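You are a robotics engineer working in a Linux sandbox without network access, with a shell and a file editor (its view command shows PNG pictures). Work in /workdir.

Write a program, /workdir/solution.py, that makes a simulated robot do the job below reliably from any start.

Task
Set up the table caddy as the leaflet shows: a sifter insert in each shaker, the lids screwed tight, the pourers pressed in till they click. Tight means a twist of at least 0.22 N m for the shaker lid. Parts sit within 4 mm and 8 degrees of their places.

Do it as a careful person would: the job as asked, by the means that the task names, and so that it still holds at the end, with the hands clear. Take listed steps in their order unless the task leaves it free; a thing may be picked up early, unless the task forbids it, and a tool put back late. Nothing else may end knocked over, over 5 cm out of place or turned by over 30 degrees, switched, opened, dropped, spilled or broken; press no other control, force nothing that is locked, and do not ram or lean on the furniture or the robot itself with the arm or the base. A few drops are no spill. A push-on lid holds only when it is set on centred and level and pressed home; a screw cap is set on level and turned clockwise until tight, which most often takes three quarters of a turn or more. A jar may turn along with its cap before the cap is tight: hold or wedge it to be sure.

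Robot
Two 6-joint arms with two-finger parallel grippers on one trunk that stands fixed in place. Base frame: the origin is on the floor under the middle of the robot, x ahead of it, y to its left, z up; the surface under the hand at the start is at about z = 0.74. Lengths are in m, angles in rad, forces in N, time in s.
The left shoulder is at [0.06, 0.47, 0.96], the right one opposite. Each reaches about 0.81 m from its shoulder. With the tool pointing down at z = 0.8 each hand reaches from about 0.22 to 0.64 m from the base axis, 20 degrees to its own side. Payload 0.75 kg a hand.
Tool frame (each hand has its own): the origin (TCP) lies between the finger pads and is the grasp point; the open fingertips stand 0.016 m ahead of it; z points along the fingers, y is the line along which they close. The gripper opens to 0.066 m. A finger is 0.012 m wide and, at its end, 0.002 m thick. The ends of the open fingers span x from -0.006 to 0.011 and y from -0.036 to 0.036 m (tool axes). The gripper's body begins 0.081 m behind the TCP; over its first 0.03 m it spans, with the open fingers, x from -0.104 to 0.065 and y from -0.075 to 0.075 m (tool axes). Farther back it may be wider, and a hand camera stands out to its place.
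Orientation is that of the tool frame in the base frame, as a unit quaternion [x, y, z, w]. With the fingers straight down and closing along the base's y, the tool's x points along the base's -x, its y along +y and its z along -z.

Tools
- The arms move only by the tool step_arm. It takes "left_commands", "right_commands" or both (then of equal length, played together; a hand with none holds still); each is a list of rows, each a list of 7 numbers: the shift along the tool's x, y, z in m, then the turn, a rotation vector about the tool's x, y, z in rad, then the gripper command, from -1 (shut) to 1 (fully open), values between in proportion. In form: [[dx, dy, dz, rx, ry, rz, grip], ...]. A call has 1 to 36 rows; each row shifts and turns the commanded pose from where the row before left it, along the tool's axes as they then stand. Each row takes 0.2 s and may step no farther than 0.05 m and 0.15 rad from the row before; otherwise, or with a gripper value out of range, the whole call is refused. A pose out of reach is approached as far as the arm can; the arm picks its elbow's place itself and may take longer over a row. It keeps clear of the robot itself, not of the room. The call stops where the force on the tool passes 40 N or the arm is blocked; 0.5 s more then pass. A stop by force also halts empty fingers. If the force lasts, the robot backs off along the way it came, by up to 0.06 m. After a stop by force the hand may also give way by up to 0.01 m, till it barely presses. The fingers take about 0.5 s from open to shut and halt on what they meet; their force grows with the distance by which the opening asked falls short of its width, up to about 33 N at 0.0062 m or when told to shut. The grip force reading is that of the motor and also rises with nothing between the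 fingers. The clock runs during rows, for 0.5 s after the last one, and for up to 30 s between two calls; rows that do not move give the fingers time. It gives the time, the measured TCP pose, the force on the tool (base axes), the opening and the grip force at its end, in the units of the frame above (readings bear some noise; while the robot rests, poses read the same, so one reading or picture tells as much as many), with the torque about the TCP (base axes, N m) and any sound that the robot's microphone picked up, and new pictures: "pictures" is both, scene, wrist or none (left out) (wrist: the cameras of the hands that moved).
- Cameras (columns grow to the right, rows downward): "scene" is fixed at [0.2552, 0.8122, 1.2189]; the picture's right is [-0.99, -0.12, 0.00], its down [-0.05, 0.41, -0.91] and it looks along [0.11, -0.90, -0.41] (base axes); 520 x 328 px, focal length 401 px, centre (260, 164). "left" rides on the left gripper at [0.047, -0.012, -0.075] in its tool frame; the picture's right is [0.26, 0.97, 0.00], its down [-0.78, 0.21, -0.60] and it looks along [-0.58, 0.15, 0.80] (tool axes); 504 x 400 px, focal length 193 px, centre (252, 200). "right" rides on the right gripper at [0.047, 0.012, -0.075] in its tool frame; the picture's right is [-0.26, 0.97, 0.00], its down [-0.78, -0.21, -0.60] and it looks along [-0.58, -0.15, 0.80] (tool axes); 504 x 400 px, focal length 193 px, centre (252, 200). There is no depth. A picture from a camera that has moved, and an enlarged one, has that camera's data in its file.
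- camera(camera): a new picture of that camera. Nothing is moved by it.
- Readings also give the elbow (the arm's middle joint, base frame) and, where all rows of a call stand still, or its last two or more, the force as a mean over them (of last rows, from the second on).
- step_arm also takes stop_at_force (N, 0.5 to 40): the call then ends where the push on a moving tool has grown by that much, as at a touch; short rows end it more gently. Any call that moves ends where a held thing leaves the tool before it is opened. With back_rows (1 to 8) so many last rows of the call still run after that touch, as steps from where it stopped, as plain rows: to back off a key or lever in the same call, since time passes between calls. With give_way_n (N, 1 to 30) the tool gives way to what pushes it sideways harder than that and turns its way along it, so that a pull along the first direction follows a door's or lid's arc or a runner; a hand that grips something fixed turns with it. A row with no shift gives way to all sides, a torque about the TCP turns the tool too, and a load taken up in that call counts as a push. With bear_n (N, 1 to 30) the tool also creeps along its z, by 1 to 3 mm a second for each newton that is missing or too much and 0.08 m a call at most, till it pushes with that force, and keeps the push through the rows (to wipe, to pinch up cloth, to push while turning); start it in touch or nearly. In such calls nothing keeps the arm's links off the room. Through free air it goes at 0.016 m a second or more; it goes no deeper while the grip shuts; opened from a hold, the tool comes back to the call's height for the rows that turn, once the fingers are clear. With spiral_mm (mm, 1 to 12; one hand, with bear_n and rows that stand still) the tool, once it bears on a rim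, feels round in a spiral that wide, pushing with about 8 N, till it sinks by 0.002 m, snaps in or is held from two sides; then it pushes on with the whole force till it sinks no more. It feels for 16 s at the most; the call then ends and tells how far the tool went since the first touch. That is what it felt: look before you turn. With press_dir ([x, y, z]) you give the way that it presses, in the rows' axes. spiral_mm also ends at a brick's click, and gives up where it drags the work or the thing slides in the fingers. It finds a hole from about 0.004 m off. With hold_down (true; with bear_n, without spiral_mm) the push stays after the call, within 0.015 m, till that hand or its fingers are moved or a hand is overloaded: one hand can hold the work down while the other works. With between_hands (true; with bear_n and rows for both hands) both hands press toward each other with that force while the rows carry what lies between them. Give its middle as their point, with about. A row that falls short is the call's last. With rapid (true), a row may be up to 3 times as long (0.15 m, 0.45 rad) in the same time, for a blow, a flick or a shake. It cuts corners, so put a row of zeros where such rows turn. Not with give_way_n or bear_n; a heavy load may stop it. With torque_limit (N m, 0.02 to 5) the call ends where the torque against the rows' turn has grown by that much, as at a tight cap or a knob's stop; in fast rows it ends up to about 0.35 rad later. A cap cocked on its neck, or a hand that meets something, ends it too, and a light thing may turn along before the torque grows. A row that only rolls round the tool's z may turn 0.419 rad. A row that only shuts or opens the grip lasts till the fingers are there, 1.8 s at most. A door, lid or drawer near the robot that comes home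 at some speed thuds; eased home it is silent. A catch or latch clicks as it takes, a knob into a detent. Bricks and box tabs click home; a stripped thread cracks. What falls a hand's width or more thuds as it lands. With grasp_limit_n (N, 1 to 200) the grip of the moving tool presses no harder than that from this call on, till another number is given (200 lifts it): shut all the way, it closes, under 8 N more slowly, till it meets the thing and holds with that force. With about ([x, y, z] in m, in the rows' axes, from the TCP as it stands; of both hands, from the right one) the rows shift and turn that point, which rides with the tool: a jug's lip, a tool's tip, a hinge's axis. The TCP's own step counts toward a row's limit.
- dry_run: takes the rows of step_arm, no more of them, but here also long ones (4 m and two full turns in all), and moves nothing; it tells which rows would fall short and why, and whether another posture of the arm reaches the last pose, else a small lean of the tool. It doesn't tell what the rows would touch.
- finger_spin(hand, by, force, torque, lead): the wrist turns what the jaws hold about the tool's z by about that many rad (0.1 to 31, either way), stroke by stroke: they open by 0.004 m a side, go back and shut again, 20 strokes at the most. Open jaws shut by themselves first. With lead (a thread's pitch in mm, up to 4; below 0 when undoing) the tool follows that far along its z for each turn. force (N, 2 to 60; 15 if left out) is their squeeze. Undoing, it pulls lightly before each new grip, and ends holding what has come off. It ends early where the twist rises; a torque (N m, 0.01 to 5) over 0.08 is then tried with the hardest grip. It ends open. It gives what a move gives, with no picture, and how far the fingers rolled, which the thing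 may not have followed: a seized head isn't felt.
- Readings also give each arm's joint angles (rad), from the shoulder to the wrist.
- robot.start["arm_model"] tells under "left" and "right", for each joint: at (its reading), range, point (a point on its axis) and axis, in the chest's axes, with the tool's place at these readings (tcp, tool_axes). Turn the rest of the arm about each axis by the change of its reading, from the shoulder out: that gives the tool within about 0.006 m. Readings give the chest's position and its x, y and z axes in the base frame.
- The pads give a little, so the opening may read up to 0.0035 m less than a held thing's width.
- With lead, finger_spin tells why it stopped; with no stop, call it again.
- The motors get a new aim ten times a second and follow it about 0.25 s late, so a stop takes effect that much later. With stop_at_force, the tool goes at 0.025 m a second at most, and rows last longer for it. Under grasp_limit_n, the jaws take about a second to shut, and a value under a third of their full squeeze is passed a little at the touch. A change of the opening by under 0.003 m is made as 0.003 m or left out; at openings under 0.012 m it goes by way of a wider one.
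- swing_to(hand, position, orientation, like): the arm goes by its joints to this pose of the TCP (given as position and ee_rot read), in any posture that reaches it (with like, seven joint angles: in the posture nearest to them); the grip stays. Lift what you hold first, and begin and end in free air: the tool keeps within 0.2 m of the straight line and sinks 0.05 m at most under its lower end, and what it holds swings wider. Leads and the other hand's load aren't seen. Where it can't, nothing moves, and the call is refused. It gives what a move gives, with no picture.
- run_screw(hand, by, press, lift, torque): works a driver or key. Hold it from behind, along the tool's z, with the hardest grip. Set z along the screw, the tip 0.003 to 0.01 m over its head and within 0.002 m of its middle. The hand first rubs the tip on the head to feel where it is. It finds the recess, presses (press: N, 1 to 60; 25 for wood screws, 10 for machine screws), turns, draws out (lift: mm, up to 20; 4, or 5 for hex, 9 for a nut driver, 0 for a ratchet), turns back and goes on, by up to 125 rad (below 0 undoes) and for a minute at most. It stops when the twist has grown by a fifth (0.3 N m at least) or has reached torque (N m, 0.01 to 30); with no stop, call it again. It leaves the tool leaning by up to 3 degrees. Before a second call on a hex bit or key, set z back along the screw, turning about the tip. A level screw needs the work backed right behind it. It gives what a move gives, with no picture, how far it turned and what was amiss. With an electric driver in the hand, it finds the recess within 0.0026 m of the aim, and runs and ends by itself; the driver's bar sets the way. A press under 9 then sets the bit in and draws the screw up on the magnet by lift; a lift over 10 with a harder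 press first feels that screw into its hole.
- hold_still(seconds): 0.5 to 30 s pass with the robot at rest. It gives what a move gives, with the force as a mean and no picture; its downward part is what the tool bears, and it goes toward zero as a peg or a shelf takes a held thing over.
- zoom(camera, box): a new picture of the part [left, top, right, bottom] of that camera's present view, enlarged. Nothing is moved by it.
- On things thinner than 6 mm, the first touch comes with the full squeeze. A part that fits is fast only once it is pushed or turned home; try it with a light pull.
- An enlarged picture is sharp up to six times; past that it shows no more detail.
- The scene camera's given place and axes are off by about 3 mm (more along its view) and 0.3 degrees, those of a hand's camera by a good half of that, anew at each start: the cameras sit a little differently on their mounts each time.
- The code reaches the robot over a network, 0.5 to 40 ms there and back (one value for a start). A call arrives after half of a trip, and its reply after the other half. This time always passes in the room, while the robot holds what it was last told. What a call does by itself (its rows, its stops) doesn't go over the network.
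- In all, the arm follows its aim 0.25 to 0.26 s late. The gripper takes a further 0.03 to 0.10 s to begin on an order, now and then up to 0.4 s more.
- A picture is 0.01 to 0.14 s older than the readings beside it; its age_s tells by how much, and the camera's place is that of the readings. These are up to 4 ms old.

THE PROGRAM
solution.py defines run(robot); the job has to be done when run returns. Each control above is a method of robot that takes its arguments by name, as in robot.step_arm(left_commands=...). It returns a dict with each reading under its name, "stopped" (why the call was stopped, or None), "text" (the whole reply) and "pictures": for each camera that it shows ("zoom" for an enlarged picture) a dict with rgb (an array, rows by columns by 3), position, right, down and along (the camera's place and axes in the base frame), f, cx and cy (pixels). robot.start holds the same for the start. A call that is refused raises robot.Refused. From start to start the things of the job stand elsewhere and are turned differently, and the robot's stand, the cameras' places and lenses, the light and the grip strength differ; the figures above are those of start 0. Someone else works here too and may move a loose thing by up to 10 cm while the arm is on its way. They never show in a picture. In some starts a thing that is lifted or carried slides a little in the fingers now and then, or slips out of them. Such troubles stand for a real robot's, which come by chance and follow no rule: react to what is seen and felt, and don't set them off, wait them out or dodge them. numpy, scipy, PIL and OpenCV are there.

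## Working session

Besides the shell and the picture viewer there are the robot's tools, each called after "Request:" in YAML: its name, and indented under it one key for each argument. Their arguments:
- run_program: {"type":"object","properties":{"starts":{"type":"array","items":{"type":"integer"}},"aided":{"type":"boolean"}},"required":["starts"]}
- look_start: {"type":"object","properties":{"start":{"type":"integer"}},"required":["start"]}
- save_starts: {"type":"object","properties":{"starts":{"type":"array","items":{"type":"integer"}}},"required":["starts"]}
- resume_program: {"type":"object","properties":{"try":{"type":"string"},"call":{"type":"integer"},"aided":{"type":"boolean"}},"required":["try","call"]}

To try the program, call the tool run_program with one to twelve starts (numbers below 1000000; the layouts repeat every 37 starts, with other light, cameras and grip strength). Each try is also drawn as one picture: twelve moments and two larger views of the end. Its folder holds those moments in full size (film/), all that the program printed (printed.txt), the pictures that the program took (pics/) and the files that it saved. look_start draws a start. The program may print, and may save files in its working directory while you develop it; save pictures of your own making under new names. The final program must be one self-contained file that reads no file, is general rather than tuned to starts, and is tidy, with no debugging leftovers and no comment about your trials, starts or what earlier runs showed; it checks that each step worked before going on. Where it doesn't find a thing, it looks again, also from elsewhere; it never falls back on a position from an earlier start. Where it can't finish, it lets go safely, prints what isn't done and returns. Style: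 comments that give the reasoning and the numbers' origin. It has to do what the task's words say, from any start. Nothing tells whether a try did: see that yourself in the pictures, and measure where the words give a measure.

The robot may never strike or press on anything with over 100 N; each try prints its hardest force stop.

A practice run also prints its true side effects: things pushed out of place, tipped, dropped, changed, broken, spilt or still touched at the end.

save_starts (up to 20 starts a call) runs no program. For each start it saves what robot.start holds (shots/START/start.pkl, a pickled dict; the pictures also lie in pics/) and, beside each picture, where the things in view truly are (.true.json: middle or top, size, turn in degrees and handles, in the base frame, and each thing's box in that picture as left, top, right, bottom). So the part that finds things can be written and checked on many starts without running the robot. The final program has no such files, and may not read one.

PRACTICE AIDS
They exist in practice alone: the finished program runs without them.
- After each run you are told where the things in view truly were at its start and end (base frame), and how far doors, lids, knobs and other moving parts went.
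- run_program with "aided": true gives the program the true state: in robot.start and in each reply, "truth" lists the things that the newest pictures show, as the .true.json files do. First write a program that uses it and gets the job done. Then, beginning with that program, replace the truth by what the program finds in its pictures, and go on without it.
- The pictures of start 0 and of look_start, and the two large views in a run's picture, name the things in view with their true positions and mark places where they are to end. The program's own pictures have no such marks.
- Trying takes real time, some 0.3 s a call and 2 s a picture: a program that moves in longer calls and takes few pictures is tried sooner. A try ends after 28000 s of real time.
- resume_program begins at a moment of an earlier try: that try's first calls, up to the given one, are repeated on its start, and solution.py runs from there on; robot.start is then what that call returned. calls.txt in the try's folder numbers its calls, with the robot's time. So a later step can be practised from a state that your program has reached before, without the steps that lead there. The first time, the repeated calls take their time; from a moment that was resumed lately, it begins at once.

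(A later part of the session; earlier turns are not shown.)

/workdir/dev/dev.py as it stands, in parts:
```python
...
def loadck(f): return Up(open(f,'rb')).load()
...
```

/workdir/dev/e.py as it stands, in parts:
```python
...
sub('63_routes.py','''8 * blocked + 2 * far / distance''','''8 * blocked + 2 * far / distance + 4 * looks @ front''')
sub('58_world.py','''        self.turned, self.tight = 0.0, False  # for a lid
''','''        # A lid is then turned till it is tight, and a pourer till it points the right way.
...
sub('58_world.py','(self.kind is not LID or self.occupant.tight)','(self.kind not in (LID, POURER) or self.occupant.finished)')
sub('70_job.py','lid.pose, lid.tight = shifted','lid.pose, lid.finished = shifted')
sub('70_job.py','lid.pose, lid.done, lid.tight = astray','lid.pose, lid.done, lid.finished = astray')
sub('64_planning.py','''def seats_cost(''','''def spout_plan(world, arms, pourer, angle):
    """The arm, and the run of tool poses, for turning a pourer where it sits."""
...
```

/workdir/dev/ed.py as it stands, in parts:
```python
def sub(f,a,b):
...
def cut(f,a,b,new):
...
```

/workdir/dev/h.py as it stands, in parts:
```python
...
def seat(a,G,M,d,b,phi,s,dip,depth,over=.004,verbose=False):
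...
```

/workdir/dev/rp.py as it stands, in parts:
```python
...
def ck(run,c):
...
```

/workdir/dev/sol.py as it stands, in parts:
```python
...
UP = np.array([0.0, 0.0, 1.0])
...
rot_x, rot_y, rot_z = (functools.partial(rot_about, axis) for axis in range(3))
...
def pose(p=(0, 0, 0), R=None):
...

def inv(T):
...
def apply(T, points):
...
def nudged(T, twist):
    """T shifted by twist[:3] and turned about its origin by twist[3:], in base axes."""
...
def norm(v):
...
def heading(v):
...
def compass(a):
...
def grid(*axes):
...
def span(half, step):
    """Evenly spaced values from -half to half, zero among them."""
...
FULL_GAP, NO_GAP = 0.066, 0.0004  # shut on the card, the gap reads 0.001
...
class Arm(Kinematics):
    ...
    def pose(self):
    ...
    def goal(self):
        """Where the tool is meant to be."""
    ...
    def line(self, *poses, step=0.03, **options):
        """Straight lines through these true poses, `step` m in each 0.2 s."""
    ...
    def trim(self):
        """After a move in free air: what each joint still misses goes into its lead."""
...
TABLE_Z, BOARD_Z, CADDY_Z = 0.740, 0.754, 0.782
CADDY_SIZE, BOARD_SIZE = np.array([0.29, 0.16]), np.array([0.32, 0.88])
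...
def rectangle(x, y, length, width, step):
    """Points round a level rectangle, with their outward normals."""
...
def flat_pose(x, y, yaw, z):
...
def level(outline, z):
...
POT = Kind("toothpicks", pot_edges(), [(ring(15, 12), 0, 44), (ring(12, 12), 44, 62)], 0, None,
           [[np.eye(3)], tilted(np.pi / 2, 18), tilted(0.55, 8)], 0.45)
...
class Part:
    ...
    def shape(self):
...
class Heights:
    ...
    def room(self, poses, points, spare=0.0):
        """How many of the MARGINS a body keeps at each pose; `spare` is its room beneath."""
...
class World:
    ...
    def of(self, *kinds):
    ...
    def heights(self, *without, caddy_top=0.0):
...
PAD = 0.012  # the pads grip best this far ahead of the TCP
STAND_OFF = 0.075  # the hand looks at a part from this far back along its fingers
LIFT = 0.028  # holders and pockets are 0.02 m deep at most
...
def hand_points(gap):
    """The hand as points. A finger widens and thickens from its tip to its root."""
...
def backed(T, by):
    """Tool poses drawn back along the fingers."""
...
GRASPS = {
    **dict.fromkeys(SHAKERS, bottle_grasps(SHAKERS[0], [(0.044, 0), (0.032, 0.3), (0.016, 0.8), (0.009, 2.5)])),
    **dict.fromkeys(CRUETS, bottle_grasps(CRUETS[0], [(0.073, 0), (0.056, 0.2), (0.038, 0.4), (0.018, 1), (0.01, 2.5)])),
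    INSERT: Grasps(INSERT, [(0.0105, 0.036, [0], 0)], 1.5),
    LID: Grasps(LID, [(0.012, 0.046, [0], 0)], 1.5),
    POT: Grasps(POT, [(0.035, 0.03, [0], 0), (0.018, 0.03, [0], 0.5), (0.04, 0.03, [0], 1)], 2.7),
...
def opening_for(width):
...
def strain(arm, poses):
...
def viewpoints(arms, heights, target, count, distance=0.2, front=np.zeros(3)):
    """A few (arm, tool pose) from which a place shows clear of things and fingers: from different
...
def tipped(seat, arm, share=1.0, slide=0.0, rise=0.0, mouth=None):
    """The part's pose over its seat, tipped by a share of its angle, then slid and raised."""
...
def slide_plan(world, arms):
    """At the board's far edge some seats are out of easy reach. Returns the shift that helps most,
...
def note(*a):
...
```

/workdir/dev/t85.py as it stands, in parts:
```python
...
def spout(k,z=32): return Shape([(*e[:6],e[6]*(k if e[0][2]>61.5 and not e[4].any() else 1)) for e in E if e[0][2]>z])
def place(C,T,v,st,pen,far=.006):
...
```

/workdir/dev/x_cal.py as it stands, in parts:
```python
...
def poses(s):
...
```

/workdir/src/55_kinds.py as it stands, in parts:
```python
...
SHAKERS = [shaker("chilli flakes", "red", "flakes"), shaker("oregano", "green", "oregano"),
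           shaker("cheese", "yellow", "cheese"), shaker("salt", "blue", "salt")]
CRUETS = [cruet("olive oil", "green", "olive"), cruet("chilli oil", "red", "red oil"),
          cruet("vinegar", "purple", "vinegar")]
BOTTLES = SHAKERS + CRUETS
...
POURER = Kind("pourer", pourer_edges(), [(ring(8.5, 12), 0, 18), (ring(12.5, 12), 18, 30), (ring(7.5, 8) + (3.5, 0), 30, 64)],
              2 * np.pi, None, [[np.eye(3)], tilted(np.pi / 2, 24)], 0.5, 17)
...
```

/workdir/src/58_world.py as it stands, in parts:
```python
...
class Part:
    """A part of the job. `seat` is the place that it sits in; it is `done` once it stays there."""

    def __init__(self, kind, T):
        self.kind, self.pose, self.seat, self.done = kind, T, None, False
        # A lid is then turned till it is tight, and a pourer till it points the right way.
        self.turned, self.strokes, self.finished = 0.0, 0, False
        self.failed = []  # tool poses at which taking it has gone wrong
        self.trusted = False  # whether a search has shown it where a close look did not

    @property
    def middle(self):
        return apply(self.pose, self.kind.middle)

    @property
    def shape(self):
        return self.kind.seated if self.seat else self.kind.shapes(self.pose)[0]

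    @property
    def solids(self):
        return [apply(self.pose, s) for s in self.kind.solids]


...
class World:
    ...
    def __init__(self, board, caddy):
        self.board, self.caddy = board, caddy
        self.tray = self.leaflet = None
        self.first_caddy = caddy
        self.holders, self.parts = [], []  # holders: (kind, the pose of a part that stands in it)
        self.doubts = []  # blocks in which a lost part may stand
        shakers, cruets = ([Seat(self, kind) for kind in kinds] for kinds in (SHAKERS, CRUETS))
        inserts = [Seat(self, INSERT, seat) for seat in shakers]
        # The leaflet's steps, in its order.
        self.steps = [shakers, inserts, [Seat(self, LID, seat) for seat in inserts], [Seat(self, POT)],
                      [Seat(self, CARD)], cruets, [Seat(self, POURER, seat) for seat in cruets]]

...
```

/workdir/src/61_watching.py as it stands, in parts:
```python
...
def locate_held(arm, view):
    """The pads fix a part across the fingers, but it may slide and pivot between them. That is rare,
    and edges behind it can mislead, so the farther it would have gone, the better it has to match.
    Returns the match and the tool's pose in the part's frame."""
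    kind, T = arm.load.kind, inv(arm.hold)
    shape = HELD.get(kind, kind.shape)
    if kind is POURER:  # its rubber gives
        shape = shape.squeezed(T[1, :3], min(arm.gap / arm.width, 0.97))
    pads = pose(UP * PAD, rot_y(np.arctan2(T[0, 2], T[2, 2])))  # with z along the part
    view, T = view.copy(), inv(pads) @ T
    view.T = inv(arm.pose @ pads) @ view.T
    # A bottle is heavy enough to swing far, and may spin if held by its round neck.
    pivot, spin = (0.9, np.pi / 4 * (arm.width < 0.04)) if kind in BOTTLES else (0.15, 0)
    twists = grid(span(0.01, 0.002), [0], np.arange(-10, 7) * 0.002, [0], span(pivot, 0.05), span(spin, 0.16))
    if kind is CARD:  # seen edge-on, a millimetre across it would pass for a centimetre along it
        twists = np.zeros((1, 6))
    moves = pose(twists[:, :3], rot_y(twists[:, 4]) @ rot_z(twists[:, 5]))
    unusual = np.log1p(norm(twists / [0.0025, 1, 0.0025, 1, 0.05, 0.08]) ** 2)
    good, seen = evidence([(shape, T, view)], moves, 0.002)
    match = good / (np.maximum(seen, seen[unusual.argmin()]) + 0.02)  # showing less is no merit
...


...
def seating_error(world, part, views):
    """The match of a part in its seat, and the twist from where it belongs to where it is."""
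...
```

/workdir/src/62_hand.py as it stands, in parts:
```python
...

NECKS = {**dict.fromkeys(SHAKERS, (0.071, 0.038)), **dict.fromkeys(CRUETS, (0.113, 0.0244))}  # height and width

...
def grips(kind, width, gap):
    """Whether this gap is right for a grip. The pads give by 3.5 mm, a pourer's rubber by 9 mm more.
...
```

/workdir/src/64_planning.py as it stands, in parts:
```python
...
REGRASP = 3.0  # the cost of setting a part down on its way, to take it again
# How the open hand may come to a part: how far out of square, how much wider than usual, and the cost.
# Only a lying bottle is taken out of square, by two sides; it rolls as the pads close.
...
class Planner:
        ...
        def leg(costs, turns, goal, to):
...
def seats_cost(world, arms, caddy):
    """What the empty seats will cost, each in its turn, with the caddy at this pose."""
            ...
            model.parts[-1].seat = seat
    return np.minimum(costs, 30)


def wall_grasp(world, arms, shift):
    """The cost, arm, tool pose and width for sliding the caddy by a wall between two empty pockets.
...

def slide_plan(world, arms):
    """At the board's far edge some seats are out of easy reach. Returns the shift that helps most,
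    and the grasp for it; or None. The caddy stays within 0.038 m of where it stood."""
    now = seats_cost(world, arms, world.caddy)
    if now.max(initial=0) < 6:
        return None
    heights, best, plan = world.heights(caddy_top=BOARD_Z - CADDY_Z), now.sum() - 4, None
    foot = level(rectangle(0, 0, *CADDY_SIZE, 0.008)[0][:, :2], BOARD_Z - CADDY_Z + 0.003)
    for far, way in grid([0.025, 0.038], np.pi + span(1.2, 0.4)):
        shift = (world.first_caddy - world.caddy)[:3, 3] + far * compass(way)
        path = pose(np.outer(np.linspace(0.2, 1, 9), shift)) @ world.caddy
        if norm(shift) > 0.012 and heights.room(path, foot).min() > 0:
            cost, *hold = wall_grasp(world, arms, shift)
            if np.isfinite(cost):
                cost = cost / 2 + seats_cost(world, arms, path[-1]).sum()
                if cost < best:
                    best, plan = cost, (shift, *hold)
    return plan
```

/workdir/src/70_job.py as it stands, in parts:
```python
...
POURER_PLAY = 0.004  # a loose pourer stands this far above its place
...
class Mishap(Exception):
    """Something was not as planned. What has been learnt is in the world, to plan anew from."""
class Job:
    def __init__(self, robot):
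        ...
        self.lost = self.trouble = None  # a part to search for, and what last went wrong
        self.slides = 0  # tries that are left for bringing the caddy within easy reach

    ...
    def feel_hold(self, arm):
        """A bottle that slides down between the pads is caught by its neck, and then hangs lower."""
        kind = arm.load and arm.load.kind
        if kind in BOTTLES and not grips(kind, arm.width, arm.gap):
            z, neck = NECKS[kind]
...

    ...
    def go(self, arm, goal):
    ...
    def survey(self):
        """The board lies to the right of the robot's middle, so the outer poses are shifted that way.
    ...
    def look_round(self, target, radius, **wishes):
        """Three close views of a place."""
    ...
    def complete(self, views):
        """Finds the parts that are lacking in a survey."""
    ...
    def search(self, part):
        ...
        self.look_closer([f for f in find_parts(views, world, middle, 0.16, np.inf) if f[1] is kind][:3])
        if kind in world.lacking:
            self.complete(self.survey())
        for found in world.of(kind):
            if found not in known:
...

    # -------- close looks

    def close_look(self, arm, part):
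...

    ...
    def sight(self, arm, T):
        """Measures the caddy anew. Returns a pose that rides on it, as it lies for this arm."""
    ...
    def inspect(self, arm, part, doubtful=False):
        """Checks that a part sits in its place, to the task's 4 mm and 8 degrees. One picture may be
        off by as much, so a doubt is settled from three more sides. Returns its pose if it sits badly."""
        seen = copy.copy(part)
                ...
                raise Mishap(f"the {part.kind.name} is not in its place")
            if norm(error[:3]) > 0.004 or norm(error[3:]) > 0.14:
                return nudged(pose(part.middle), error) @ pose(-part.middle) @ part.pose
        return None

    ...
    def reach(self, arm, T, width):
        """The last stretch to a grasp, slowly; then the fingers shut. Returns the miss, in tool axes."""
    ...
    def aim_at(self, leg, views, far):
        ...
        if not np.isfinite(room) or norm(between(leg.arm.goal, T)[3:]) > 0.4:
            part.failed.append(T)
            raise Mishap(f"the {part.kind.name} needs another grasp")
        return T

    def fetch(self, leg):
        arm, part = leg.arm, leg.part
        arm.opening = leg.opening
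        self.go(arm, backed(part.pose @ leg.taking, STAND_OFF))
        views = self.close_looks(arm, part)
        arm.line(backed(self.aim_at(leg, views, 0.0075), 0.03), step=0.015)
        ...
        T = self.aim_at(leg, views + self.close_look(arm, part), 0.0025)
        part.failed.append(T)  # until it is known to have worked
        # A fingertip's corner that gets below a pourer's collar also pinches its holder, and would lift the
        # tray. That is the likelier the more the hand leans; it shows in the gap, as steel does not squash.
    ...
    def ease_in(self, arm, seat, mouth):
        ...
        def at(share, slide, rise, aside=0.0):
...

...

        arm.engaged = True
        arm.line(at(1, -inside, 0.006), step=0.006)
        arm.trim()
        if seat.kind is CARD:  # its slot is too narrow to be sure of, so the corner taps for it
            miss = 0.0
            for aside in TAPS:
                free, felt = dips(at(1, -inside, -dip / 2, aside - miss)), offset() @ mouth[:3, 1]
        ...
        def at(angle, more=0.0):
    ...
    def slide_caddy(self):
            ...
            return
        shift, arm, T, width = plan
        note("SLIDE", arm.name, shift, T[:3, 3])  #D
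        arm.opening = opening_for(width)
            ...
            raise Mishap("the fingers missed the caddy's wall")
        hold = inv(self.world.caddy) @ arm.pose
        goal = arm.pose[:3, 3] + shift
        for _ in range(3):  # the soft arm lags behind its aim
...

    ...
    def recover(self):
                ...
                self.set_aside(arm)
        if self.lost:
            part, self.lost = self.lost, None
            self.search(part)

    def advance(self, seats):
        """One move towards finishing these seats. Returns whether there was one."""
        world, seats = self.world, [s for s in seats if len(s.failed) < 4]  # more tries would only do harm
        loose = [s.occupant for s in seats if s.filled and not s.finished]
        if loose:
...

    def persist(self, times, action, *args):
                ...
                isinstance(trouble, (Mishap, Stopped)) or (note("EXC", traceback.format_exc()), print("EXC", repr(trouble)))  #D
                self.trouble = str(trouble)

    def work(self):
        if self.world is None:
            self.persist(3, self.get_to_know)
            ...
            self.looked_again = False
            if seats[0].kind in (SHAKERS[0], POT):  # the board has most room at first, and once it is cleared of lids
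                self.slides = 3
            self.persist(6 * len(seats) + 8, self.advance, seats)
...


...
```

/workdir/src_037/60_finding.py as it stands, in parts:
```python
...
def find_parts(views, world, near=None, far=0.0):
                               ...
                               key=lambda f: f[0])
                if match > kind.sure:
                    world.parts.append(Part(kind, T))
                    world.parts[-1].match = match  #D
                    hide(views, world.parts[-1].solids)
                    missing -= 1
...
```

```bash
cd /workdir && export OMP_NUM_THREADS=1 OPENBLAS_NUM_THREADS=1 && cat > dev/t101.py <<'E'
from rp import *
job=ck('055_start197',1201)
w=job.world;arms=job.arms
pot=w.of(POT)[0];seat=w.steps[3][0]
print(seat.pose[:3,3], w.caddy[:3,3], w.first_caddy[:3,3],arms[1].shoulder)
G=GRASPS[POT];arm=arms[1]
H=w.heights(pot)
tools=seat.pose@G.poses
z=apply(G.poses[:,0],UP*PAD)[...,2] if 0 else np.array([apply(g,UP*PAD)[2] for g in G.poses[:,0]])
lean=np.arctan2(-G.poses[:,0,2,0],-G.poses[:,0,2,2])
flat=tools.reshape(-1,4,4)
s0=strain(arm,flat).reshape(tools.shape[:2]); s1=strain(arm,backed(flat,STAND_OFF)).reshape(tools.shape[:2]); s2=strain(arm,pose(UP*LIFT)@flat).reshape(tools.shape[:2])
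r=[H.room(backed(flat,b),hand_points(opening_for(.03)),.002).reshape(tools.shape[:2]) for b in (0,.02,.045,STAND_OFF)]
tt=(tipped(seat,arm,rise=-.003)@G.poses).reshape(-1,4,4)
s3=strain(arm,tt).reshape(tools.shape[:2]);r3=H.room(tt,hand_points(opening_for(.03)),.002).reshape(tools.shape[:2])
r4=H.room(flat,hand_points(.036),.002).reshape(tools.shape[:2])
for g in range(len(tools)):
    if abs(lean[g])<1.3 and z[g]>.03:
        print(f'{z[g]:.3f} {lean[g]:5.2f}',''.join('.' if np.isfinite(max(a,b,c)) else ('s' if np.isfinite(a) else 'X') for a,b,c in zip(s0[g],s1[g],s2[g])),''.join(str(min(x[g,k] for x in r)) for k in range(24)),''.join(('.' if np.isfinite(s3[g,k]) else 'X') for k in range(24)),''.join(str(r3[g,k]) for k in range(24)))
print(slide_plan(w,arms))
E
cd dev && python3 t101.py
```

```text
[ 0.582 -0.103  0.762] [ 0.476 -0.108  0.782] [ 0.513 -0.094  0.782] [ 0.06 -0.47  0.96]
0.035 -1.20 XXXXXXXXXXX....X...XXXXX 000000000000000000000000 XXXXXXXXXXX...XXX...XXXX 012334440000000000000000
0.035 -1.05 XXXXXXXXXXX....X...XXXXX 000000000000000000000000 XXXXXXXXXXX...XX....XXXX 012334443300000000000000
0.035 -0.90 XXXXXXXXXXX....X....XXXX 000344444300000000000000 XXXXXXXXXX.....X....XXXX 002334443300000000000000
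0.035 -0.75 XXXXXXXXXXX....X....XXXX 023344444300000000000000 XXXXXXXXXX.....X.....XXX 002233443200000000000000
0.035 -0.60 XXXXXXXXXXX....X....XXXX 012344444300000000000000 XXXXXXXXXX...........XXX 001233443300000000000000
0.035 -0.45 XXXXXXXXXXX....X...XXXXX 002344444310000000000000 XXXXXXXXXX.....X.....XXX 000234443200000000000000
0.035 -0.30 XXXXXXXXXXXX...X..sXXXXX 002344444320000000200000 XXXXXXXXX......X......XX 000234443200000000100000
0.035 -0.15 XXXXXXXXXXXXXXXXXXXXXXXX 000244443200000023432000 XXXXXXXXX......X......XX 000133433200000012201100
0.035 -0.00 XXXXXXXXXXXXXXXXXXXXXXXX 000234433200000234433200 ...............X........ 000023432200000023432200
0.035  0.15 XXXXXXXXXXXXXXXXXXXXXXXX 000023432000000244443200 ..........XXXXXXXXXXX... 000012201100000133433200
0.035  0.30 ......sXXXXXXXXXXXXXXXXX 000000100000002344444320 ..........XXXXXXXXXXX... 000000100000000234443200
0.035  0.45 .......XXXXXXXXXXXXXXXX. 000000000000002344444310 .........XXXXXXXXXXXXX.. 000000000000000234443200
0.035  0.60 ........XXXXXXXXXXXXXXX. 000000000000012344444300 .........XXXXXXXXXXXXX.. 000000000000001233443300
0.035  0.75 ........XXXXXXXXXXXXXXX. 000000000000023344444300 ...X.....XXXXXXXXXXXXX.. 000000000000002233443200
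0.035  0.90 ...X....XXXXXXXXXXXXXXX. 000000000000023344444300 ...X....XXXXXXXXXXXXXX.. 000000000000002334443300
0.035  1.05 ...X...XXXXXXXXXXXXXXXX. 000000000000000344443000 ..XX....XXXXXXXXXXXXXXX. 000000000000012334443310
0.035  1.20 ...X...XXXXXXXXXXXXXXXX. 000000000000000044431000 ..XXX...XXXXXXXXXXXXXXX. 000000000000012334442000
0.040 -1.20 XXXXXXXXXXX....X...XXXXX 000000000000000000000000 XXXXXXXXXXX...XXX...XXXX 012334443000000000000000
0.040 -1.05 XXXXXXXXXXX....X....XXXX 000044444300000000000000 XXXXXXXXXXX...XX....XXXX 012334443300000000000000
0.040 -0.90 XXXXXXXXXXX....X....XXXX 000344444300000000000000 XXXXXXXXXX.....X....XXXX 002334443300000000000000
0.040 -0.75 XXXXXXXXXXX....X....XXXX 023344444320000000000000 XXXXXXXXXX.....X.....XXX 001333443210000000000000
0.040 -0.60 XXXXXXXXXXX....X....XXXX 012344444320000000000000 XXXXXXXXXX...........XXX 001233443200000000000000
0.040 -0.45 XXXXXXXXXXX....X...XXXXX 002344444320000000000000 XXXXXXXXX......X.....XXX 000233443210000000000000
0.040 -0.30 XXXXXXXXXXXX...X..XXXXXX 002344444320000012321000 XXXXXXXXX......X......XX 000133433200000000102000
0.040 -0.15 XXXXXXXXXXXXXXXXXXXXXXXX 000244443210000023432000 XXXXXXXXX......X......XX 000033432220000022322100
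0.040 -0.00 XXXXXXXXXXXXXXXXXXXXXXXX 000234433200000234433200 ...............X........ 000023332200000023332200
0.040  0.15 XXXXXXXXXXXXXXXXXXXXXXXX 000023432000000244443210 ..........XXXXXXXXXXX... 000022322100000033432220
0.040  0.30 ......XXXXXXXXXXXXXXXXXX 000012321000002344444320 ..........XXXXXXXXXXX... 000000102000000133433200
0.040  0.45 .......XXXXXXXXXXXXXXXX. 000000000000002344444320 .........XXXXXXXXXXXX... 000000000000000233443210
0.040  0.60 ........XXXXXXXXXXXXXXX. 000000000000012344444320 .........XXXXXXXXXXXXX.. 000000000000001233443200
0.040  0.75 ........XXXXXXXXXXXXXXX. 000000000000023344444320 ...X.....XXXXXXXXXXXXX.. 000000000000001333443210
0.040  0.90 ...X....XXXXXXXXXXXXXXX. 000000000000023344444310 ...X....XXXXXXXXXXXXXX.. 000000000000002334443300
0.040  1.05 ...X....XXXXXXXXXXXXXXX. 000000000000000344443000 ..XX....XXXXXXXXXXXXXXX. 000000000000012334443310
0.040  1.20 ...X...XXXXXXXXXXXXXXXX. 000000000000000044442000 ..XXX...XXXXXXXXXXXXXXX. 000000000000012334443000
None
```

```bash
cd /workdir && sed -n 1,43p src/61_watching.py; sed -n 100,128p src/61_watching.py; grep -n "POURER\|pourer" src/55_kinds.py src/50_shapes.py src/60_finding.py; grep -n "def squeezed" -A12 src/50_shapes.py; cat dev/ed.py; cat src/63_routes.py
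```

```text
# ---------------------------------------------------------------- close looks at known things

def without_nearer(view, parts, middle=None):
    """A copy of a view less the parts that stand nearer than a place, or less all of them."""
    view = view.copy()
    limit = np.inf if middle is None else norm(middle - view.eye) - 1e-4
    hide([view], [s for p in parts if norm(p.middle - view.eye) < limit for s in p.solids])
    return view


def evidence(members, moves, straddle):
    """Shape.evidence for each move, summed over the members (shape, pose, view)."""
    return np.hstack([sum(np.array(shape.evidence(view, np.float32(some @ T), straddle)) for shape, T, view in members)
                      for some in np.array_split(moves, len(moves) // 600 + 1)])


def agreement(members, moves, straddle):
    """From 0 to 1 for each move: how well the members show after it."""
    good, seen = evidence(members, moves, straddle)
    return good / (seen + 0.02)


def locate(members, middle, search, sigma):
    """Tries a grid of shifts and turns as wide as `search`, then fits. Returns the match and the move."""
    twists = grid(*(span(far, step) for far, step in zip(search, [0.0025] * 3 + [0.05] * 3)))
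    moves = pose(middle + twists[:, :3], Rotation.from_rotvec(twists[:, 3:]).as_matrix()) @ pose(-middle)
    scores = agreement(members, moves, 0.003) / (1 + 0.025 * norm(twists / sigma) ** 2)
    move = fit_edges(members, middle, sigma, x=twists[scores.argmax()])
    return agreement(members, move[None], 0.002)[0], move


def locate_part(world, part, views, far=0.0075):
    """A part that rests on something, within `far` of where it is thought to be. Returns the match and its pose."""
    if not views:
        return 0.0, part.pose
    views = [without_nearer(v, world.parts, part.middle) for v in views]
    turns, tilt = bool(part.kind.period) or part.pose[2, 2] < 0.99, tilt_play(part.kind, part.pose)
    match, move = locate([(part.shape, part.pose, v) for v in views], part.middle,
                         [far, far, 0, *tilt * (part.kind is CARD), 0.15 * turns],
                         [0.004, 0.004, 0.0005 if part.kind is CARD else 0.001, *tilt, 0.08 if turns else FIXED])
    return match, move @ part.pose


def seating_error(world, part, views):
    """The match of a part in its seat, and the twist from where it belongs to where it is."""
    members = [(part.shape, part.pose, without_nearer(v, world.parts, part.middle)) for v in views]
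    sigma = [0.002, 0.002, 0.004, 0.08, 0.08, 0.08 if part.kind.period else FIXED]
    match, move = locate(members, part.middle, [0, 0, 0.005, 0, 0, 0], sigma)
    if match < part.kind.sure and len(views) > 1:  # it may stand on the rim; one view cannot tell aside from higher
        match, move = max((match, move), locate(members, part.middle, [0.01] * 3 + [0] * 3, sigma), key=lambda f: f[0])
    return match, between(pose(part.middle), move @ pose(part.middle))


def spout_turn(world, pourer, views, margin=1.0):
    """The match of a standing pourer, and how far it is turned from where it is thought to be.
    A millimetre at its tip makes 7 degrees, and two views differ by as much in place; so the collar
    is placed in each view by itself, before they all vote on the spout. A wide turn has to show
    better than a small one by this factor."""
    def placed(view):
        shifts = grid(span(0.006, 0.001), span(0.006, 0.001)) @ view.T[:3, :2].T
        scores = agreement([(COLLAR, pourer.pose, view)], pose(shifts), 0.001) / (1 + 0.025 * norm(shifts / 0.004) ** 2)
        return COLLAR.fit([view], shifted(pourer.pose, shifts[scores.argmax()]), [0.002] * 3 + [FIXED] * 3, (0.001, 0.001))

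    views, turns = [without_nearer(v, world.parts, pourer.middle) for v in views], span(np.pi, 0.03)
    poses = [placed(v) @ pose(R=rot_z(turns)) for v in views]
    good, seen = sum(np.array(SPOUT.evidence(v, np.float32(T), 0.0007)) for v, T in zip(views, poses))
    k = (good / (seen + 0.02) * np.where(abs(turns) < 0.15, margin, 1)).argmax()
    fits = [POURER.seated.fit([v], T[k], [0.001] * 3 + [FIXED, FIXED, 0.1], (0.001, 0.001)) for v, T in zip(views, poses)]
    match, more = np.median([(agreement([(POURER.seated, fit, v)], np.eye(4)[None], 0.002)[0], between(T[k], fit)[5])
                             for v, T, fit in zip(views, poses, fits)], 0)
    note("votes", np.degrees(turns[k]), np.degrees([turns[k] + between(T[k], f)[5] for T, f in zip(poses, fits)]), (good / (seen + 0.02))[k])  #D
    return match, turns[k] + more
src/55_kinds.py:41:        """Its shape and its sketch at such a pose. A standing pourer's plug is hidden in its holder or
src/55_kinds.py:43:        if self is POURER:
src/55_kinds.py:78:POURER = Kind("pourer", pourer_edges(), [(ring(8.5, 12), 0, 18), (ring(12.5, 12), 18, 30), (ring(7.5, 8) + (3.5, 0), 30, 64)],
src/55_kinds.py:80:WANTED = {**dict.fromkeys(BOTTLES, 1), LID: 4, INSERT: 4, POURER: 3, CARD: 1, POT: 1}
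src/55_kinds.py:86:# A pourer's collar, and its spout from the bend on. The bright cap and the tip's face count most.
src/55_kinds.py:87:COLLAR = Shape([(*e[:6], e[6] * (3 if e[5] == "steel" else 1)) for e in pourer_edges() if 17 < e[0][2] < 31])
src/55_kinds.py:88:SPOUT = Shape([(*e[:6], e[6] * (1 if e[4].any() else 4)) for e in pourer_edges() if e[0][2] > 48])
src/50_shapes.py:114:def pourer_edges():
src/60_finding.py:9:    leans = T[2, 2] < 0.99 and (kind is POURER or abs(T[2, 2]) > 0.1)
src/60_finding.py:73:    """A standing pourer's heading shows only in the thin end of its spout, which stands out from
src/60_finding.py:117:    if kind is POURER and T[2, 2] > 0.99:
src/60_finding.py:163:    rolls = turned(kind.period, 1 + 2 * bool(kind.period) + 2 * (kind is POURER))
184:    def squeezed(self, way, share):
185-        twin = copy.copy(self)
186-        twin.points = np.float32(self.points - np.outer(self.points @ way, way) * (1 - share))
187-        return twin
188-
189-    def showing(self, eyes):
190-        """How plainly each piece shows from these places (n, 3) in the shape's frame."""
191-        facing = eyes @ self.normal.T - (self.points * self.normal).sum(1)
192-        turns_away = facing * (eyes @ self.beyond.T - (self.points * self.beyond).sum(1)) < 0
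193-        facing /= norm(eyes - self.middle)[:, None]
194-        return np.where(self.outline, turns_away, np.clip((facing - 0.1) * 2.5, 0, 1))
195-
196-    def evidence(self, view, poses, straddle):
def sub(f,a,b):
    f='/workdir/src/'+f;s=open(f).read();assert s.count(a)==1,(f,a,s.count(a));open(f,'w').write(s.replace(a,b))
def cut(f,a,b,new):
    "replace from a up to (not including) b; b=None: to the end"
    f='/workdir/src/'+f;s=open(f).read();assert s.count(a)==1,(f,a,s.count(a));i=s.index(a);j=len(s) if b is None else s.index(b,i+1);open(f,'w').write(s[:i]+new+s[j:])
# ---------------------------------------------------------------- ways through the air
# What a second of travel costs beyond itself while it keeps none, one, ... or all of the MARGINS.
RISK = np.array([300, 40, 12, 3, 0])
# A joint's change counts as this many seconds for each rad, at the speed of Arm.travel.
PACE = np.array([2.7, 2.5, 2.0, 1.0, 1.3, 1.3])


def side_pose(arm, x, y, z, yaw=0.0, lean=0.0, towards=0.0):
    """A pose of the right hand, y counted outward; for the left hand, its mirror image."""
    return pose([x, -arm.side * y, z], tool_axes(arm.side * yaw, lean, arm.side * towards))


def route(arm, heights, start, goal, body):
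    """The poses to travel through, each with the speed on the way to it. They are chosen from
    poses above the two ends and the middle; a stretched arm can only rise if it also draws in.
    A load is carried low, so that it does not fall far if it slips."""
    poses = [start, goal, side_pose(arm, 0.36, 0.25, 1.1)]
    for T in (start, goal):
        inward = unit((arm.shoulder - T[:3, 3]) * [1, 1, 0])
        poses += [shifted(T, rise * (UP + k * inward)) for rise in (0.035, 0.08, 0.14, 0.21) for k in (0, 0.6, 1.4)]
    half = arm.forward((arm.inverse(start) + arm.inverse(goal)) / 2)
    poses += [shifted(half, UP * (max(start[2, 3], goal[2, 3]) + rise - half[2, 3])) for rise in (0.03, 0.08, 0.14)]
    poses = np.array(poses)
    poses = poses[np.isfinite(strain(arm, poses)) | (np.arange(len(poses)) < 2)]
    q = arm.inverse(poses)
    seconds, above = norm((q[:, None] - q) * PACE), np.maximum(poses[:, 2, 3] - poses[:2, 2, 3].max(), 0)
    cost = seconds + 0.8 + 2.5 * bool(arm.load) * (above[:, None] + above)  # each call ends with a pause
    risks = {}
    while True:  # only the stretches of the best way so far are checked
        before, way = dijkstra(cost, indices=1, return_predecessors=True)[1], [0]
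        while way[-1] != 1:
            way.append(before[way[-1]])
        stretches = list(zip(way, way[1:]))
        if all(s in risks for s in stretches):
            return [(poses[j], 0.4 if risks[i, j] else 1.0) for i, j in stretches]
        for i, j in set(stretches) - set(risks):
            forearms, tools = arm.links(np.linspace(q[i], q[j], int(10 * seconds[i, j]) + 8)[1:-1])
            kept = np.minimum(heights.room(tools, body, 0.015), heights.room(forearms, FOREARM_BODY, 0.015))
            risks[i, j] = risks[j, i] = RISK[kept].mean() * seconds[i, j]
            cost[i, j] = cost[j, i] = cost[i, j] + risks[i, j]


def viewpoints(arms, heights, target, count, distance=0.2, front=np.zeros(3)):
    """A few (arm, tool pose) from which a place shows clear of things and fingers: from different
    sides, and rather from its front."""
    ray = unit(np.array([-0.15, 0, 1]))  # in tool axes: in the upper half of the picture
    R = np.array([tool_axes(towards + turn, lean, towards) for towards in np.arange(12) * np.pi / 6
                  for lean in (0.1, 0.35, 0.65) for turn in (0, 0.8, -0.8, 1.6, -1.6, np.pi)] * 3)
    far = np.repeat(distance * np.array([0.8, 1.1, 1.5]), len(R) // 3)
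    looks = R @ ray
    sight = target - looks[:, None] * np.linspace(0.035, far, 20).T[..., None]
    blocked = (heights.plain[heights.cells(sight[..., 0], sight[..., 1])] > sight[..., 2]).any(1)
    poses = np.array([pose(target - looks * far[:, None] - R @ arm.mount[:3, 3], R) for arm in arms])
    cost = np.array([effort(arm, heights, T, FULL_GAP, (-0.03, 0)) for arm, T in zip(arms, poses)])
    cost += 8 * blocked + 2 * far / distance + 4 * looks @ front
    chosen = []
    while len(chosen) < count and np.isfinite(cost.min()):
        a, k = np.unravel_index(cost.argmin(), cost.shape)
        chosen.append((arms[a], poses[a, k]))
        cost += 6 * np.exp(-(norm(looks - looks[k]) / 0.5) ** 2)
        cost[a] -= 0.5  # a change of arms takes time
    return sorted(chosen, key=lambda c: c[0].name)
```

```bash
cd /workdir && grep -h " held " runs/04[3-9]*/log.txt runs/05*/log.txt | awk '{g=$NF; if (g>0.002 && g<0.013) print}' | head -20; echo; for r in runs/04[3-9]* runs/05[25]*; do grep -H "TROUBLE" $r/log.txt; done | sed 's/.*TROUBLE //' | sed -E 's/(chilli flakes|oregano|cheese|salt)/SHAKER/; s/(olive oil|chilli oil|vinegar)/CRUET/; s/row [0-9]+ \((left|right) hand\)/row/; s/at [0-9]+ N.*//' | cut -c1-90 | sort | uniq -c | sort -rn | head -40
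```

```text
1258 1648 held 0.2811 [1.1 -0.2 -3.4 -0.2 -2.5 -0.3] 0.0061
1270 1659 held 0.1918 [0.4 -0.1 0.1 -0.0 0.1 -0.1] 0.0061
1282 1670 held 0.2555 [-2.8 -0.4 4.0 0.2 -5.3 0.2] 0.0061
1294 1682 held 0.1815 [0.0 -0.2 0.1 -0.0 -0.1 -0.1] 0.0061
1306 1693 held 0.1689 [0.1 0.0 0.1 0.0 0.1 0.0] 0.0061
2115 2555 held 0.5206 [6.3 -0.1 3.8 0.1 0.4 0.0] 0.0091

     47 stopped in row: the force on the tool passed its limit 
     45 the pourer needs another grasp
     13 the lid has not taken the thread
     13 stopped in row: the held thing left the tool; the commanded pose is now the measured one
     12 the CRUET does not go in
     11 the SHAKER has moved
     10 the pourer has moved
      6 the toothpicks needs another grasp
      6 the fingers missed the insert
      6 the SHAKER needs another grasp
      6 the CRUET has moved
      5 the CRUET needs another grasp
      4 the insert has moved
      4 the insert does not go in
      4 the CRUET has slid in the fingers
      4 out of reach
      3 the lid needs another grasp
      3 the fingers missed the lid
      3 the fingers missed the SHAKER
      3 the fingers missed the CRUET
      3 the SHAKER has slid in the fingers
      2 the pourer does not go in
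      2 the lid is not in its place
      2 the lid has moved
      2 the insert sits badly
      2 the hand does not get to its grasp
      2 the CRUET sits badly
      1 the toothpicks has slid in the fingers
      1 the toothpicks has moved
      1 the toothpicks has landed on a pocket's rim
      1 the lid sits badly
      1 the fingers missed the toothpicks
      1 the fingers missed the caddy's wall
      1 the card has moved
      1 the card does not go in
      1 the caddy has moved
      1 the SHAKER sits badly
      1 the SHAKER is not in its place
      1 no hand gets to see the placegrep: runs/046_start147/log.txt: No such file or directory
```

```bash
cd /workdir && export OMP_NUM_THREADS=1 OPENBLAS_NUM_THREADS=1 && cp -r src src_055 && cat > dev/e1.py <<'E'
from ed import *
# pourer caught by its spout
sub('62_hand.py','NECKS = {**dict.fromkeys(SHAKERS, (0.071, 0.038)), **dict.fromkeys(CRUETS, (0.113, 0.0244))}  # height and width',
 '# The height and width of what is narrow above a part\'s body; for a pourer, the foot of its spout.\nNECKS = {**dict.fromkeys(SHAKERS, (0.071, 0.038)), **dict.fromkeys(CRUETS, (0.113, 0.0244)), POURER: (0.037, 0.008)}')
sub('70_job.py','"""A bottle that slides down between the pads is caught by its neck, and then hangs lower."""','"""A part that slides down between the pads is caught by its neck, and then hangs lower."""')
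sub('70_job.py','if kind in BOTTLES and not grips(kind, arm.width, arm.gap):','if kind in NECKS and not grips(kind, arm.width, arm.gap):')
sub('61_watching.py','    if kind is POURER:  # its rubber gives\n','    if kind is POURER and arm.width > 0.02:  # its rubber collar gives\n')
# seat hypothesis
sub('70_job.py','''        if kind in world.lacking:
            self.complete(self.survey())
''','''        if kind in world.lacking and not self.has_dropped_in(part):
            self.complete(self.survey())
''')
sub('70_job.py','''    # -------- close looks
''','''    def has_dropped_in(self, part):
        """Whether a part that got away over an open seat sits in that seat. If so, it is known again."""
        world, kind = self.world, part.kind
        seat = next((s for seats in world.steps for s in seats if s.kind is kind and s.open
                     and norm((s.mouth - part.pose)[:2, 3]) < 0.02), None)
        if seat is None:
            return False
        twin = Part(kind, seat.pose)
        if kind is POURER:
            twin.pose = flat_pose(*seat.pose[:2, 3], heading(part.pose[:, 0]), seat.pose[2, 3] + POURER_PLAY)
        twin.seat = seat
        world.parts.append(twin)
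        try:
            views = self.look_round(twin.middle, kind.radius + 0.02)
        finally:
            world.parts.remove(twin)
        if kind is POURER:
            match, turn = spout_turn(world, twin, views)
            twin.pose = twin.pose @ pose(R=rot_z(turn))
        else:
            match, error = seating_error(world, twin, views)
            twin.done = sits_well(error)
            twin.pose = twin.pose if twin.done else displaced(twin, error)
        note("DROPPED", kind.name, match, twin.done)  #D
        world.parts += [twin] * (match > kind.sure)
        return match > kind.sure

    # -------- close looks
''')
sub('70_job.py','''            if norm(error[:3]) > 0.004 or norm(error[3:]) > 0.14:
                return nudged(pose(part.middle), error) @ pose(-part.middle) @ part.pose
''','''            if not sits_well(error):
                return displaced(part, error)
''')
sub('70_job.py','''        """Checks that a part sits in its place, to the task's 4 mm and 8 degrees. One picture may be
        off by as much, so a doubt is settled from three more sides. Returns its pose if it sits badly."""''',
'''        """Checks that a part sits in its place. One picture may be off by as much as the task
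        allows, so a doubt is settled from three more sides. Returns its pose if it sits badly."""''')
sub('61_watching.py','''def spout_turn(world''','''def sits_well(error):
    """Within the task's 4 mm and 8 degrees."""
    return bool(norm(error[:3]) < 0.004 and norm(error[3:]) < 0.14)


def displaced(part, error):
    return nudged(pose(part.middle), error) @ pose(-part.middle) @ part.pose


def spout_turn(world''')
sub('58_world.py','''    @property
    def filled(self):''','''    @property
    def open(self):
        return self.occupant is None and (self.below is None or self.below.filled)

    @property
    def filled(self):''')
# something in the way
sub('70_job.py','''        arm.line(at(1, -inside, 0.006), step=0.006)
        arm.trim()
''','''        arm.line(at(1, -inside, 0.006), step=0.006)
        arm.trim()
        if arm.pose[2, 3] - arm.goal[2, 3] > 0.008:  # something holds the hand up, and would be dragged along
            return None
''')
# failed grasps, bumps
sub('70_job.py','''            part.failed.append(T)
            raise Mishap(f"the {part.kind.name} needs another grasp")''','''            raise Mishap(f"the {part.kind.name} needs another grasp")''')
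sub('70_job.py','''        arm.opening = leg.opening
        self.go(arm, backed(part.pose @ leg.taking, STAND_OFF))''','''        arm.opening = leg.opening
        part.failed.append(part.pose @ leg.taking)  # until it is known to have worked
        self.go(arm, backed(part.pose @ leg.taking, STAND_OFF))''')
sub('70_job.py','''        part.failed.append(T)  # until it is known to have worked
''','')
sub('70_job.py','''        self.slides = 0  # tries''','''        self.bumps, self.bumped = 0, False  # stops by force, and whether one is still to be looked into
        self.slides = 0  # tries''')
sub('70_job.py','''        if self.lost:
            part, self.lost = self.lost, None''','''        if self.bumped and self.world:  # the caddy may not be where it is thought to be
            self.bumped, middle = False, self.world.caddy[:3, 3]
            for arm, T in viewpoints(self.arms, self.world.heights(), middle + UP * 0.1, 1):
                arm.opening = FULL_GAP
                self.go(arm, T)
                self.sight(arm, self.world.caddy)
        if self.lost:
            part, self.lost = self.lost, None''')
sub('70_job.py','''                self.trouble = str(trouble)
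''','''                self.trouble = str(trouble)
                if "force on the tool" in self.trouble:
                    self.bumps, self.bumped = self.bumps + 1, True
''')
sub('70_job.py','''        world, seats = self.world, [s for s in seats if len(s.failed) < 4]  # more tries would only do harm
''','''        world, seats = self.world, [s for s in seats if len(s.failed) < 4 and self.bumps < 8]  # more tries would only do harm
''')
sub('70_job.py','''            if seats[0].kind in (SHAKERS[0], POT):  # the board has most room at first, and once it is cleared of lids
                self.slides = 3''','''            # The board has most room at first and once it is cleared of lids; the cruets take up the last handholds.
            if seats[0].kind in (SHAKERS[0], POT) or (seats[0].kind is CRUETS[0] and self.world.strayed):
                self.slides = 3''')
sub('70_job.py','        shift, arm, T, width = plan\n','        shift, strays, arm, T, width = plan\n')
sub('70_job.py','''        hold = inv(self.world.caddy) @ arm.pose
''','''        hold, self.world.strayed = inv(self.world.caddy) @ arm.pose, strays
''')
sub('58_world.py','        self.first_caddy = caddy\n','        self.first_caddy, self.strayed = caddy, False  # strayed: it has been drawn too far to stay there\n')
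cut('64_planning.py','def slide_plan(world, arms):',None,'''def slide_plan(world, arms):
    """At the board's far edge some seats are out of easy reach. Returns the shift that helps most, whether
    it strays, and the grasp for it; or None. The caddy is to end within 0.05 m of where it stood; it
    strays farther only for a seat that cannot be reached otherwise, and is brought back afterwards."""
    now = np.r_[seats_cost(world, arms, world.caddy), STRAYING * world.strayed]
    if now.max() < 6:
        return None
    heights, best, plan = world.heights(caddy_top=BOARD_Z - CADDY_Z), now.sum() - 4, None
    foot = level(rectangle(0, 0, *CADDY_SIZE, 0.008)[0][:, :2], BOARD_Z - CADDY_Z + 0.003)
    for far, way in grid([0.025, 0.038, 0.065], np.pi + span(1.2, 0.4)):
        shift, strays = (world.first_caddy - world.caddy)[:3, 3] + far * compass(way), bool(far > 0.05)
        path = pose(np.outer(np.linspace(0.2, 1, 9), shift)) @ world.caddy
        if norm(shift) > 0.012 and heights.room(path, foot).min() > 0:
            cost, *hold = wall_grasp(world, arms, shift)
            if np.isfinite(cost):
                cost = cost / 2 + seats_cost(world, arms, path[-1]).sum() + STRAYING * strays
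                if cost < best:
                    best, plan = cost, (shift, strays, *hold)
    return plan
''')
sub('64_planning.py','    return np.minimum(costs, 30)','    return np.minimum(costs, 3 * STRAYING)')
sub('64_planning.py','# How the open hand may come','STRAYING = 20.0  # the cost of drawing the caddy farther than it may stay\n# How the open hand may come')
E
cd dev && python3 e1.py && cd .. && python3 build.py && cat build.py && grep -n "def loadck" -A14 dev/viz.py; grep -n "sure" src/55_kinds.py; sed -n 60,90p src/55_kinds.py
```

```text
import glob,sys,re
def build(out='solution.py',dev=True,resume=None,extra=()):
    s='\n\n'.join(open(f).read() for f in sorted(glob.glob('/workdir/src/*.py')))
    if dev: s+='\n\n'+open('/workdir/dev/dev.py').read().replace('RESUME=None','RESUME=%r'%resume)+''.join(open(f).read() for f in extra)
    else: s=''.join(l for l in s.splitlines(True) if not l.rstrip().endswith('#D'))
    open('/workdir/'+out,'w').write(s)
if __name__=='__main__':
    build('dev/sol.py');a=sys.argv[1:]
    build('solution.py',a!=['final'],next((x for x in a if '/ck/' in x),None),[x for x in a if x.endswith('.py')])
24:    sure: a match that only the true part reaches; other places stay under 0.7 of it."""
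26:    def __init__(self, name, edges, solids, period, key, stances, sure, sunk=22):
27:        self.name, self.period, self.key, self.stances, self.sure = name, period, key, stances, sure
    return Kind(name, bottle_edges(label, contents, 63, 20.6, 79, 106, 122, 12.2, 8.7),
                [(BODY, 0, 90), (ring(19, 12), 90, 100), (ring(12.2, 12), 100, 122)], np.pi / 2, label,
                BOTTLE_STANCES, 0.4)


SHAKERS = [shaker("chilli flakes", "red", "flakes"), shaker("oregano", "green", "oregano"),
           shaker("cheese", "yellow", "cheese"), shaker("salt", "blue", "salt")]
CRUETS = [cruet("olive oil", "green", "olive"), cruet("chilli oil", "red", "red oil"),
          cruet("vinegar", "purple", "vinegar")]
BOTTLES = SHAKERS + CRUETS
# Lids and inserts that have slid off the board lean on its edge.
INSERT = Kind("insert", insert_edges(), [(ring(15, 12), 0, 7.4), (ring(18, 12), 7.4, 13)], 0, None,
              [[np.eye(3)], tilted(0.8, 12)], 0.55, 7)
LID = Kind("lid", lid_edges(), [(ring(23, 12), 0, 20)], 0, None, [[np.eye(3)], tilted(0.53, 12)], 0.65, -1)
POT = Kind("toothpicks", pot_edges(), [(ring(15, 12), 0, 44), (ring(12, 12), 44, 62)], 0, None,
           [[np.eye(3)], tilted(np.pi / 2, 18), tilted(0.55, 8)], 0.45)
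CARD = Kind("card", card_edges(), [(SHEET, 0, 100)], np.pi, None,
            [[R @ rot_x(lean) for R in turned(np.pi, 18) for lean in (0, -0.08, 0.08)]], 0.3)
POURER = Kind("pourer", pourer_edges(), [(ring(8.5, 12), 0, 18), (ring(12.5, 12), 18, 30), (ring(7.5, 8) + (3.5, 0), 30, 64)],
              2 * np.pi, None, [[np.eye(3)], tilted(np.pi / 2, 24)], 0.5, 17)
WANTED = {**dict.fromkeys(BOTTLES, 1), LID: 4, INSERT: 4, POURER: 3, CARD: 1, POT: 1}
# In the hand, a pale wall is seen from close by and mirrors what is round it. The pot's bevel shows best.
HELD = {INSERT: Shape(tube(18, 7.4, 12.2, "mirror", 0.7, (True, False)) + disc(18, 12.6, "white")
                      + skyline(18.1, 12.6, "mirror", 0.7) + tube(15, 0.5, 7.4, "mirror", 0.7, (True, False))),
        POT: Shape(tube(15, 0, 42.5, "mirror", 0.5, (True, False))
                   + wall(level(ring(15), 42.5), level(ring(13.5), 44), "steel", 3.0, (True, False)))}
# A pourer's collar, and its spout from the bend on. The bright cap and the tip's face count most.
COLLAR = Shape([(*e[:6], e[6] * (3 if e[5] == "steel" else 1)) for e in pourer_edges() if 17 < e[0][2] < 31])
SPOUT = Shape([(*e[:6], e[6] * (1 if e[4].any() else 4)) for e in pourer_edges() if e[0][2] > 48])
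CADDY, LEAFLET = Shape(caddy_edges()), Shape(leaflet_edges())
```

```bash
cd /workdir && export OMP_NUM_THREADS=1 OPENBLAS_NUM_THREADS=1 && cat > dev/e2.py <<'E'
from ed import *
sub('70_job.py','''        world.parts += [twin] * (match > kind.sure)
        return match > kind.sure
''','''        if match > kind.sure:
            world.parts.append(twin)
        return twin in world.parts
''')
E
cd dev && python3 e2.py && cd .. && python3 build.py && cat dev/dev.py | head -60 && cat > dev/t102.py <<'E'
from rp import *
import glob,time,sys
runs=sorted(glob.glob('/workdir/runs/04[3479]_*')+glob.glob('/workdir/runs/05[25]_*'))[int(sys.argv[1])::2]
for r in runs:
    run=os.path.basename(r)
    try:
        n=sorted(int(f) for f in os.listdir(r+'/ck'))[1]
        job=loadck(f'{r}/ck/{n}')
    except Exception as e: print(run,'x',e);continue
    w=job.world;w.strayed=False
    if w is None: continue
    t=time.time();now=seats_cost(w,job.arms,w.caddy)
    if now.max()<6: continue
    p=slide_plan(w,job.arms)
    after=seats_cost(w,job.arms,pose(p[0])@w.caddy) if p else now
    print(run,int(run.split('start')[1])%37,w.caddy[:2,3].round(3),int(np.degrees(heading(w.caddy[:,0]))),p and (p[0][:2].round(3),p[1]),round(time.time()-t),'\n   ',now.round().astype(int),'\n   ',after.round().astype(int),flush=True)
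E
cd dev; (python3 t102.py 0 > /tmp/a0 2>&1 & python3 t102.py 1 > /tmp/a1 2>&1; wait); cat /tmp/a0 /tmp/a1
```

```text
import pickle,os,sys,io,time,traceback,warnings
warnings.simplefilter('ignore');cv2.setNumThreads(1)
DEG=np.array([1e3]*3+[57.3]*3)
class Spy:
    def __init__(s,r,n=0): s.r,s.n,s.start,s.Refused,s.t,s.pics=r,n,r.start,r.Refused,0,0
    def __getattr__(s,k):
        def f(**a):
            s.n+=1;o=getattr(s.r,k)(**a);s.t=o.get('time',s.t);s.pics+=k in('camera','zoom')
            if o.get('stopped') or o.get('heard'): note('!!',k,o.get('stopped'),o.get('heard'))
            odd=[l for l in o.get('text','').splitlines() if 'joints allow a turn' not in l and not l.startswith(('time:','left_','right_','chest ','stopped','heard','stops so far'))]
            if odd and k not in('camera','zoom') and not o.get('stopped'): note('TEXT',k,' | '.join(odd)[:260])
            if 'truth' in o and k in('camera','zoom'): s.truth=o['truth']
            return o
        return f
def fmt(x):
    if isinstance(x,np.ndarray): return '['+' '.join(('%.3f' if abs(x).max()<1 and len(x)==3 else '%.1f')%v for v in x)+']'
    return '%.4g'%x if isinstance(x,(float,np.floating)) else str(x)
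def note(*a):
    if SPY: open('log.txt','a').write('%d %.0f '%(SPY.n,SPY.t)+' '.join(map(fmt,a))+'\n')
SPY=None
class Pk(pickle.Pickler):
    def persistent_id(s,o): return o.name if isinstance(o,Kind) else 'robot' if isinstance(o,Spy) else ('cls',o.__name__) if isinstance(o,type) and o.__name__ in('Job','Arm','World','Part','Seat') else None
class Up(pickle.Unpickler):
    def persistent_load(s,i): return SPY if i=='robot' else globals()[i[1]] if isinstance(i,tuple) else next(k for k in WANTED if k.name==i)
def checkpoint(job):
    if SPY:
        os.makedirs('ck',exist_ok=True);Pk(open('ck/%d'%SPY.n,'wb')).dump(job);note('ck cpu %.0f'%time.process_time())
def loadck(f): return Up(open(f,'rb')).load()
RESUME=None
def run(robot):
    global SPY
    SPY=Spy(robot)
    try:
        if RESUME: SPY.n=int(RESUME.split('/')[-1]);job=loadck('/workdir/runs/'+RESUME);job.__dict__.setdefault('slides',0)
        else: job=Job(SPY)
        job.work()
    except Exception as e: print('EXC',repr(e),[(f.name,f.lineno) for f in traceback.extract_tb(e.__traceback__)][1:][-5:]);note('EXC',traceback.format_exc())
    print('t %.0f cpu %.0f'%(SPY.t,time.process_time()),sum('TROUBLE' in l for l in open('log.txt')),'troubles')
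043_start151 3 [ 0.564 -0.017] -89 (array([-0.038,  0.   ]), False) 5 
    [ 0  0  0  0  0  0  0  0  0  0  0  0  4 60  0  3  2  0  2  1] 
    [0 0 0 0 0 0 0 0 0 0 0 0 1 1 0 2 0 0 0 0]
044_start153 x list index out of range
047_start160 12 [ 0.513 -0.093] -4 (array([-0.065,  0.   ]), True) 6 
    [ 0  0  0  0  0  0  0  0  0  0  0  0 60  8  0  0  0  0  0  0] 
    [0 0 0 0 0 0 0 0 0 0 0 0 6 1 0 0 0 0 0 0]
052_start188 3 [ 0.565 -0.018] -89 (array([-0.038,  0.   ]), False) 4 
    [ 0  0  0  0  0  0  0  0  0  0  0  0  4 60  0  3  2  0  2  0] 
    [0 0 0 0 0 0 0 0 0 0 0 0 1 1 0 2 0 0 0 0]
Traceback (most recent call last):
  File "/workdir/dev/t102.py", line 1, in <module>
    from rp import *
  File "/workdir/dev/rp.py", line 1, in <module>
    from viz import *
  File "/workdir/dev/viz.py", line 1, in <module>
    from ds import *
  File "/workdir/dev/ds.py", line 5, in <module>
    np.set_printoptions(precision=3,suppress=True,linewidth=200)
    ^^
NameError: name 'np' is not defined
```

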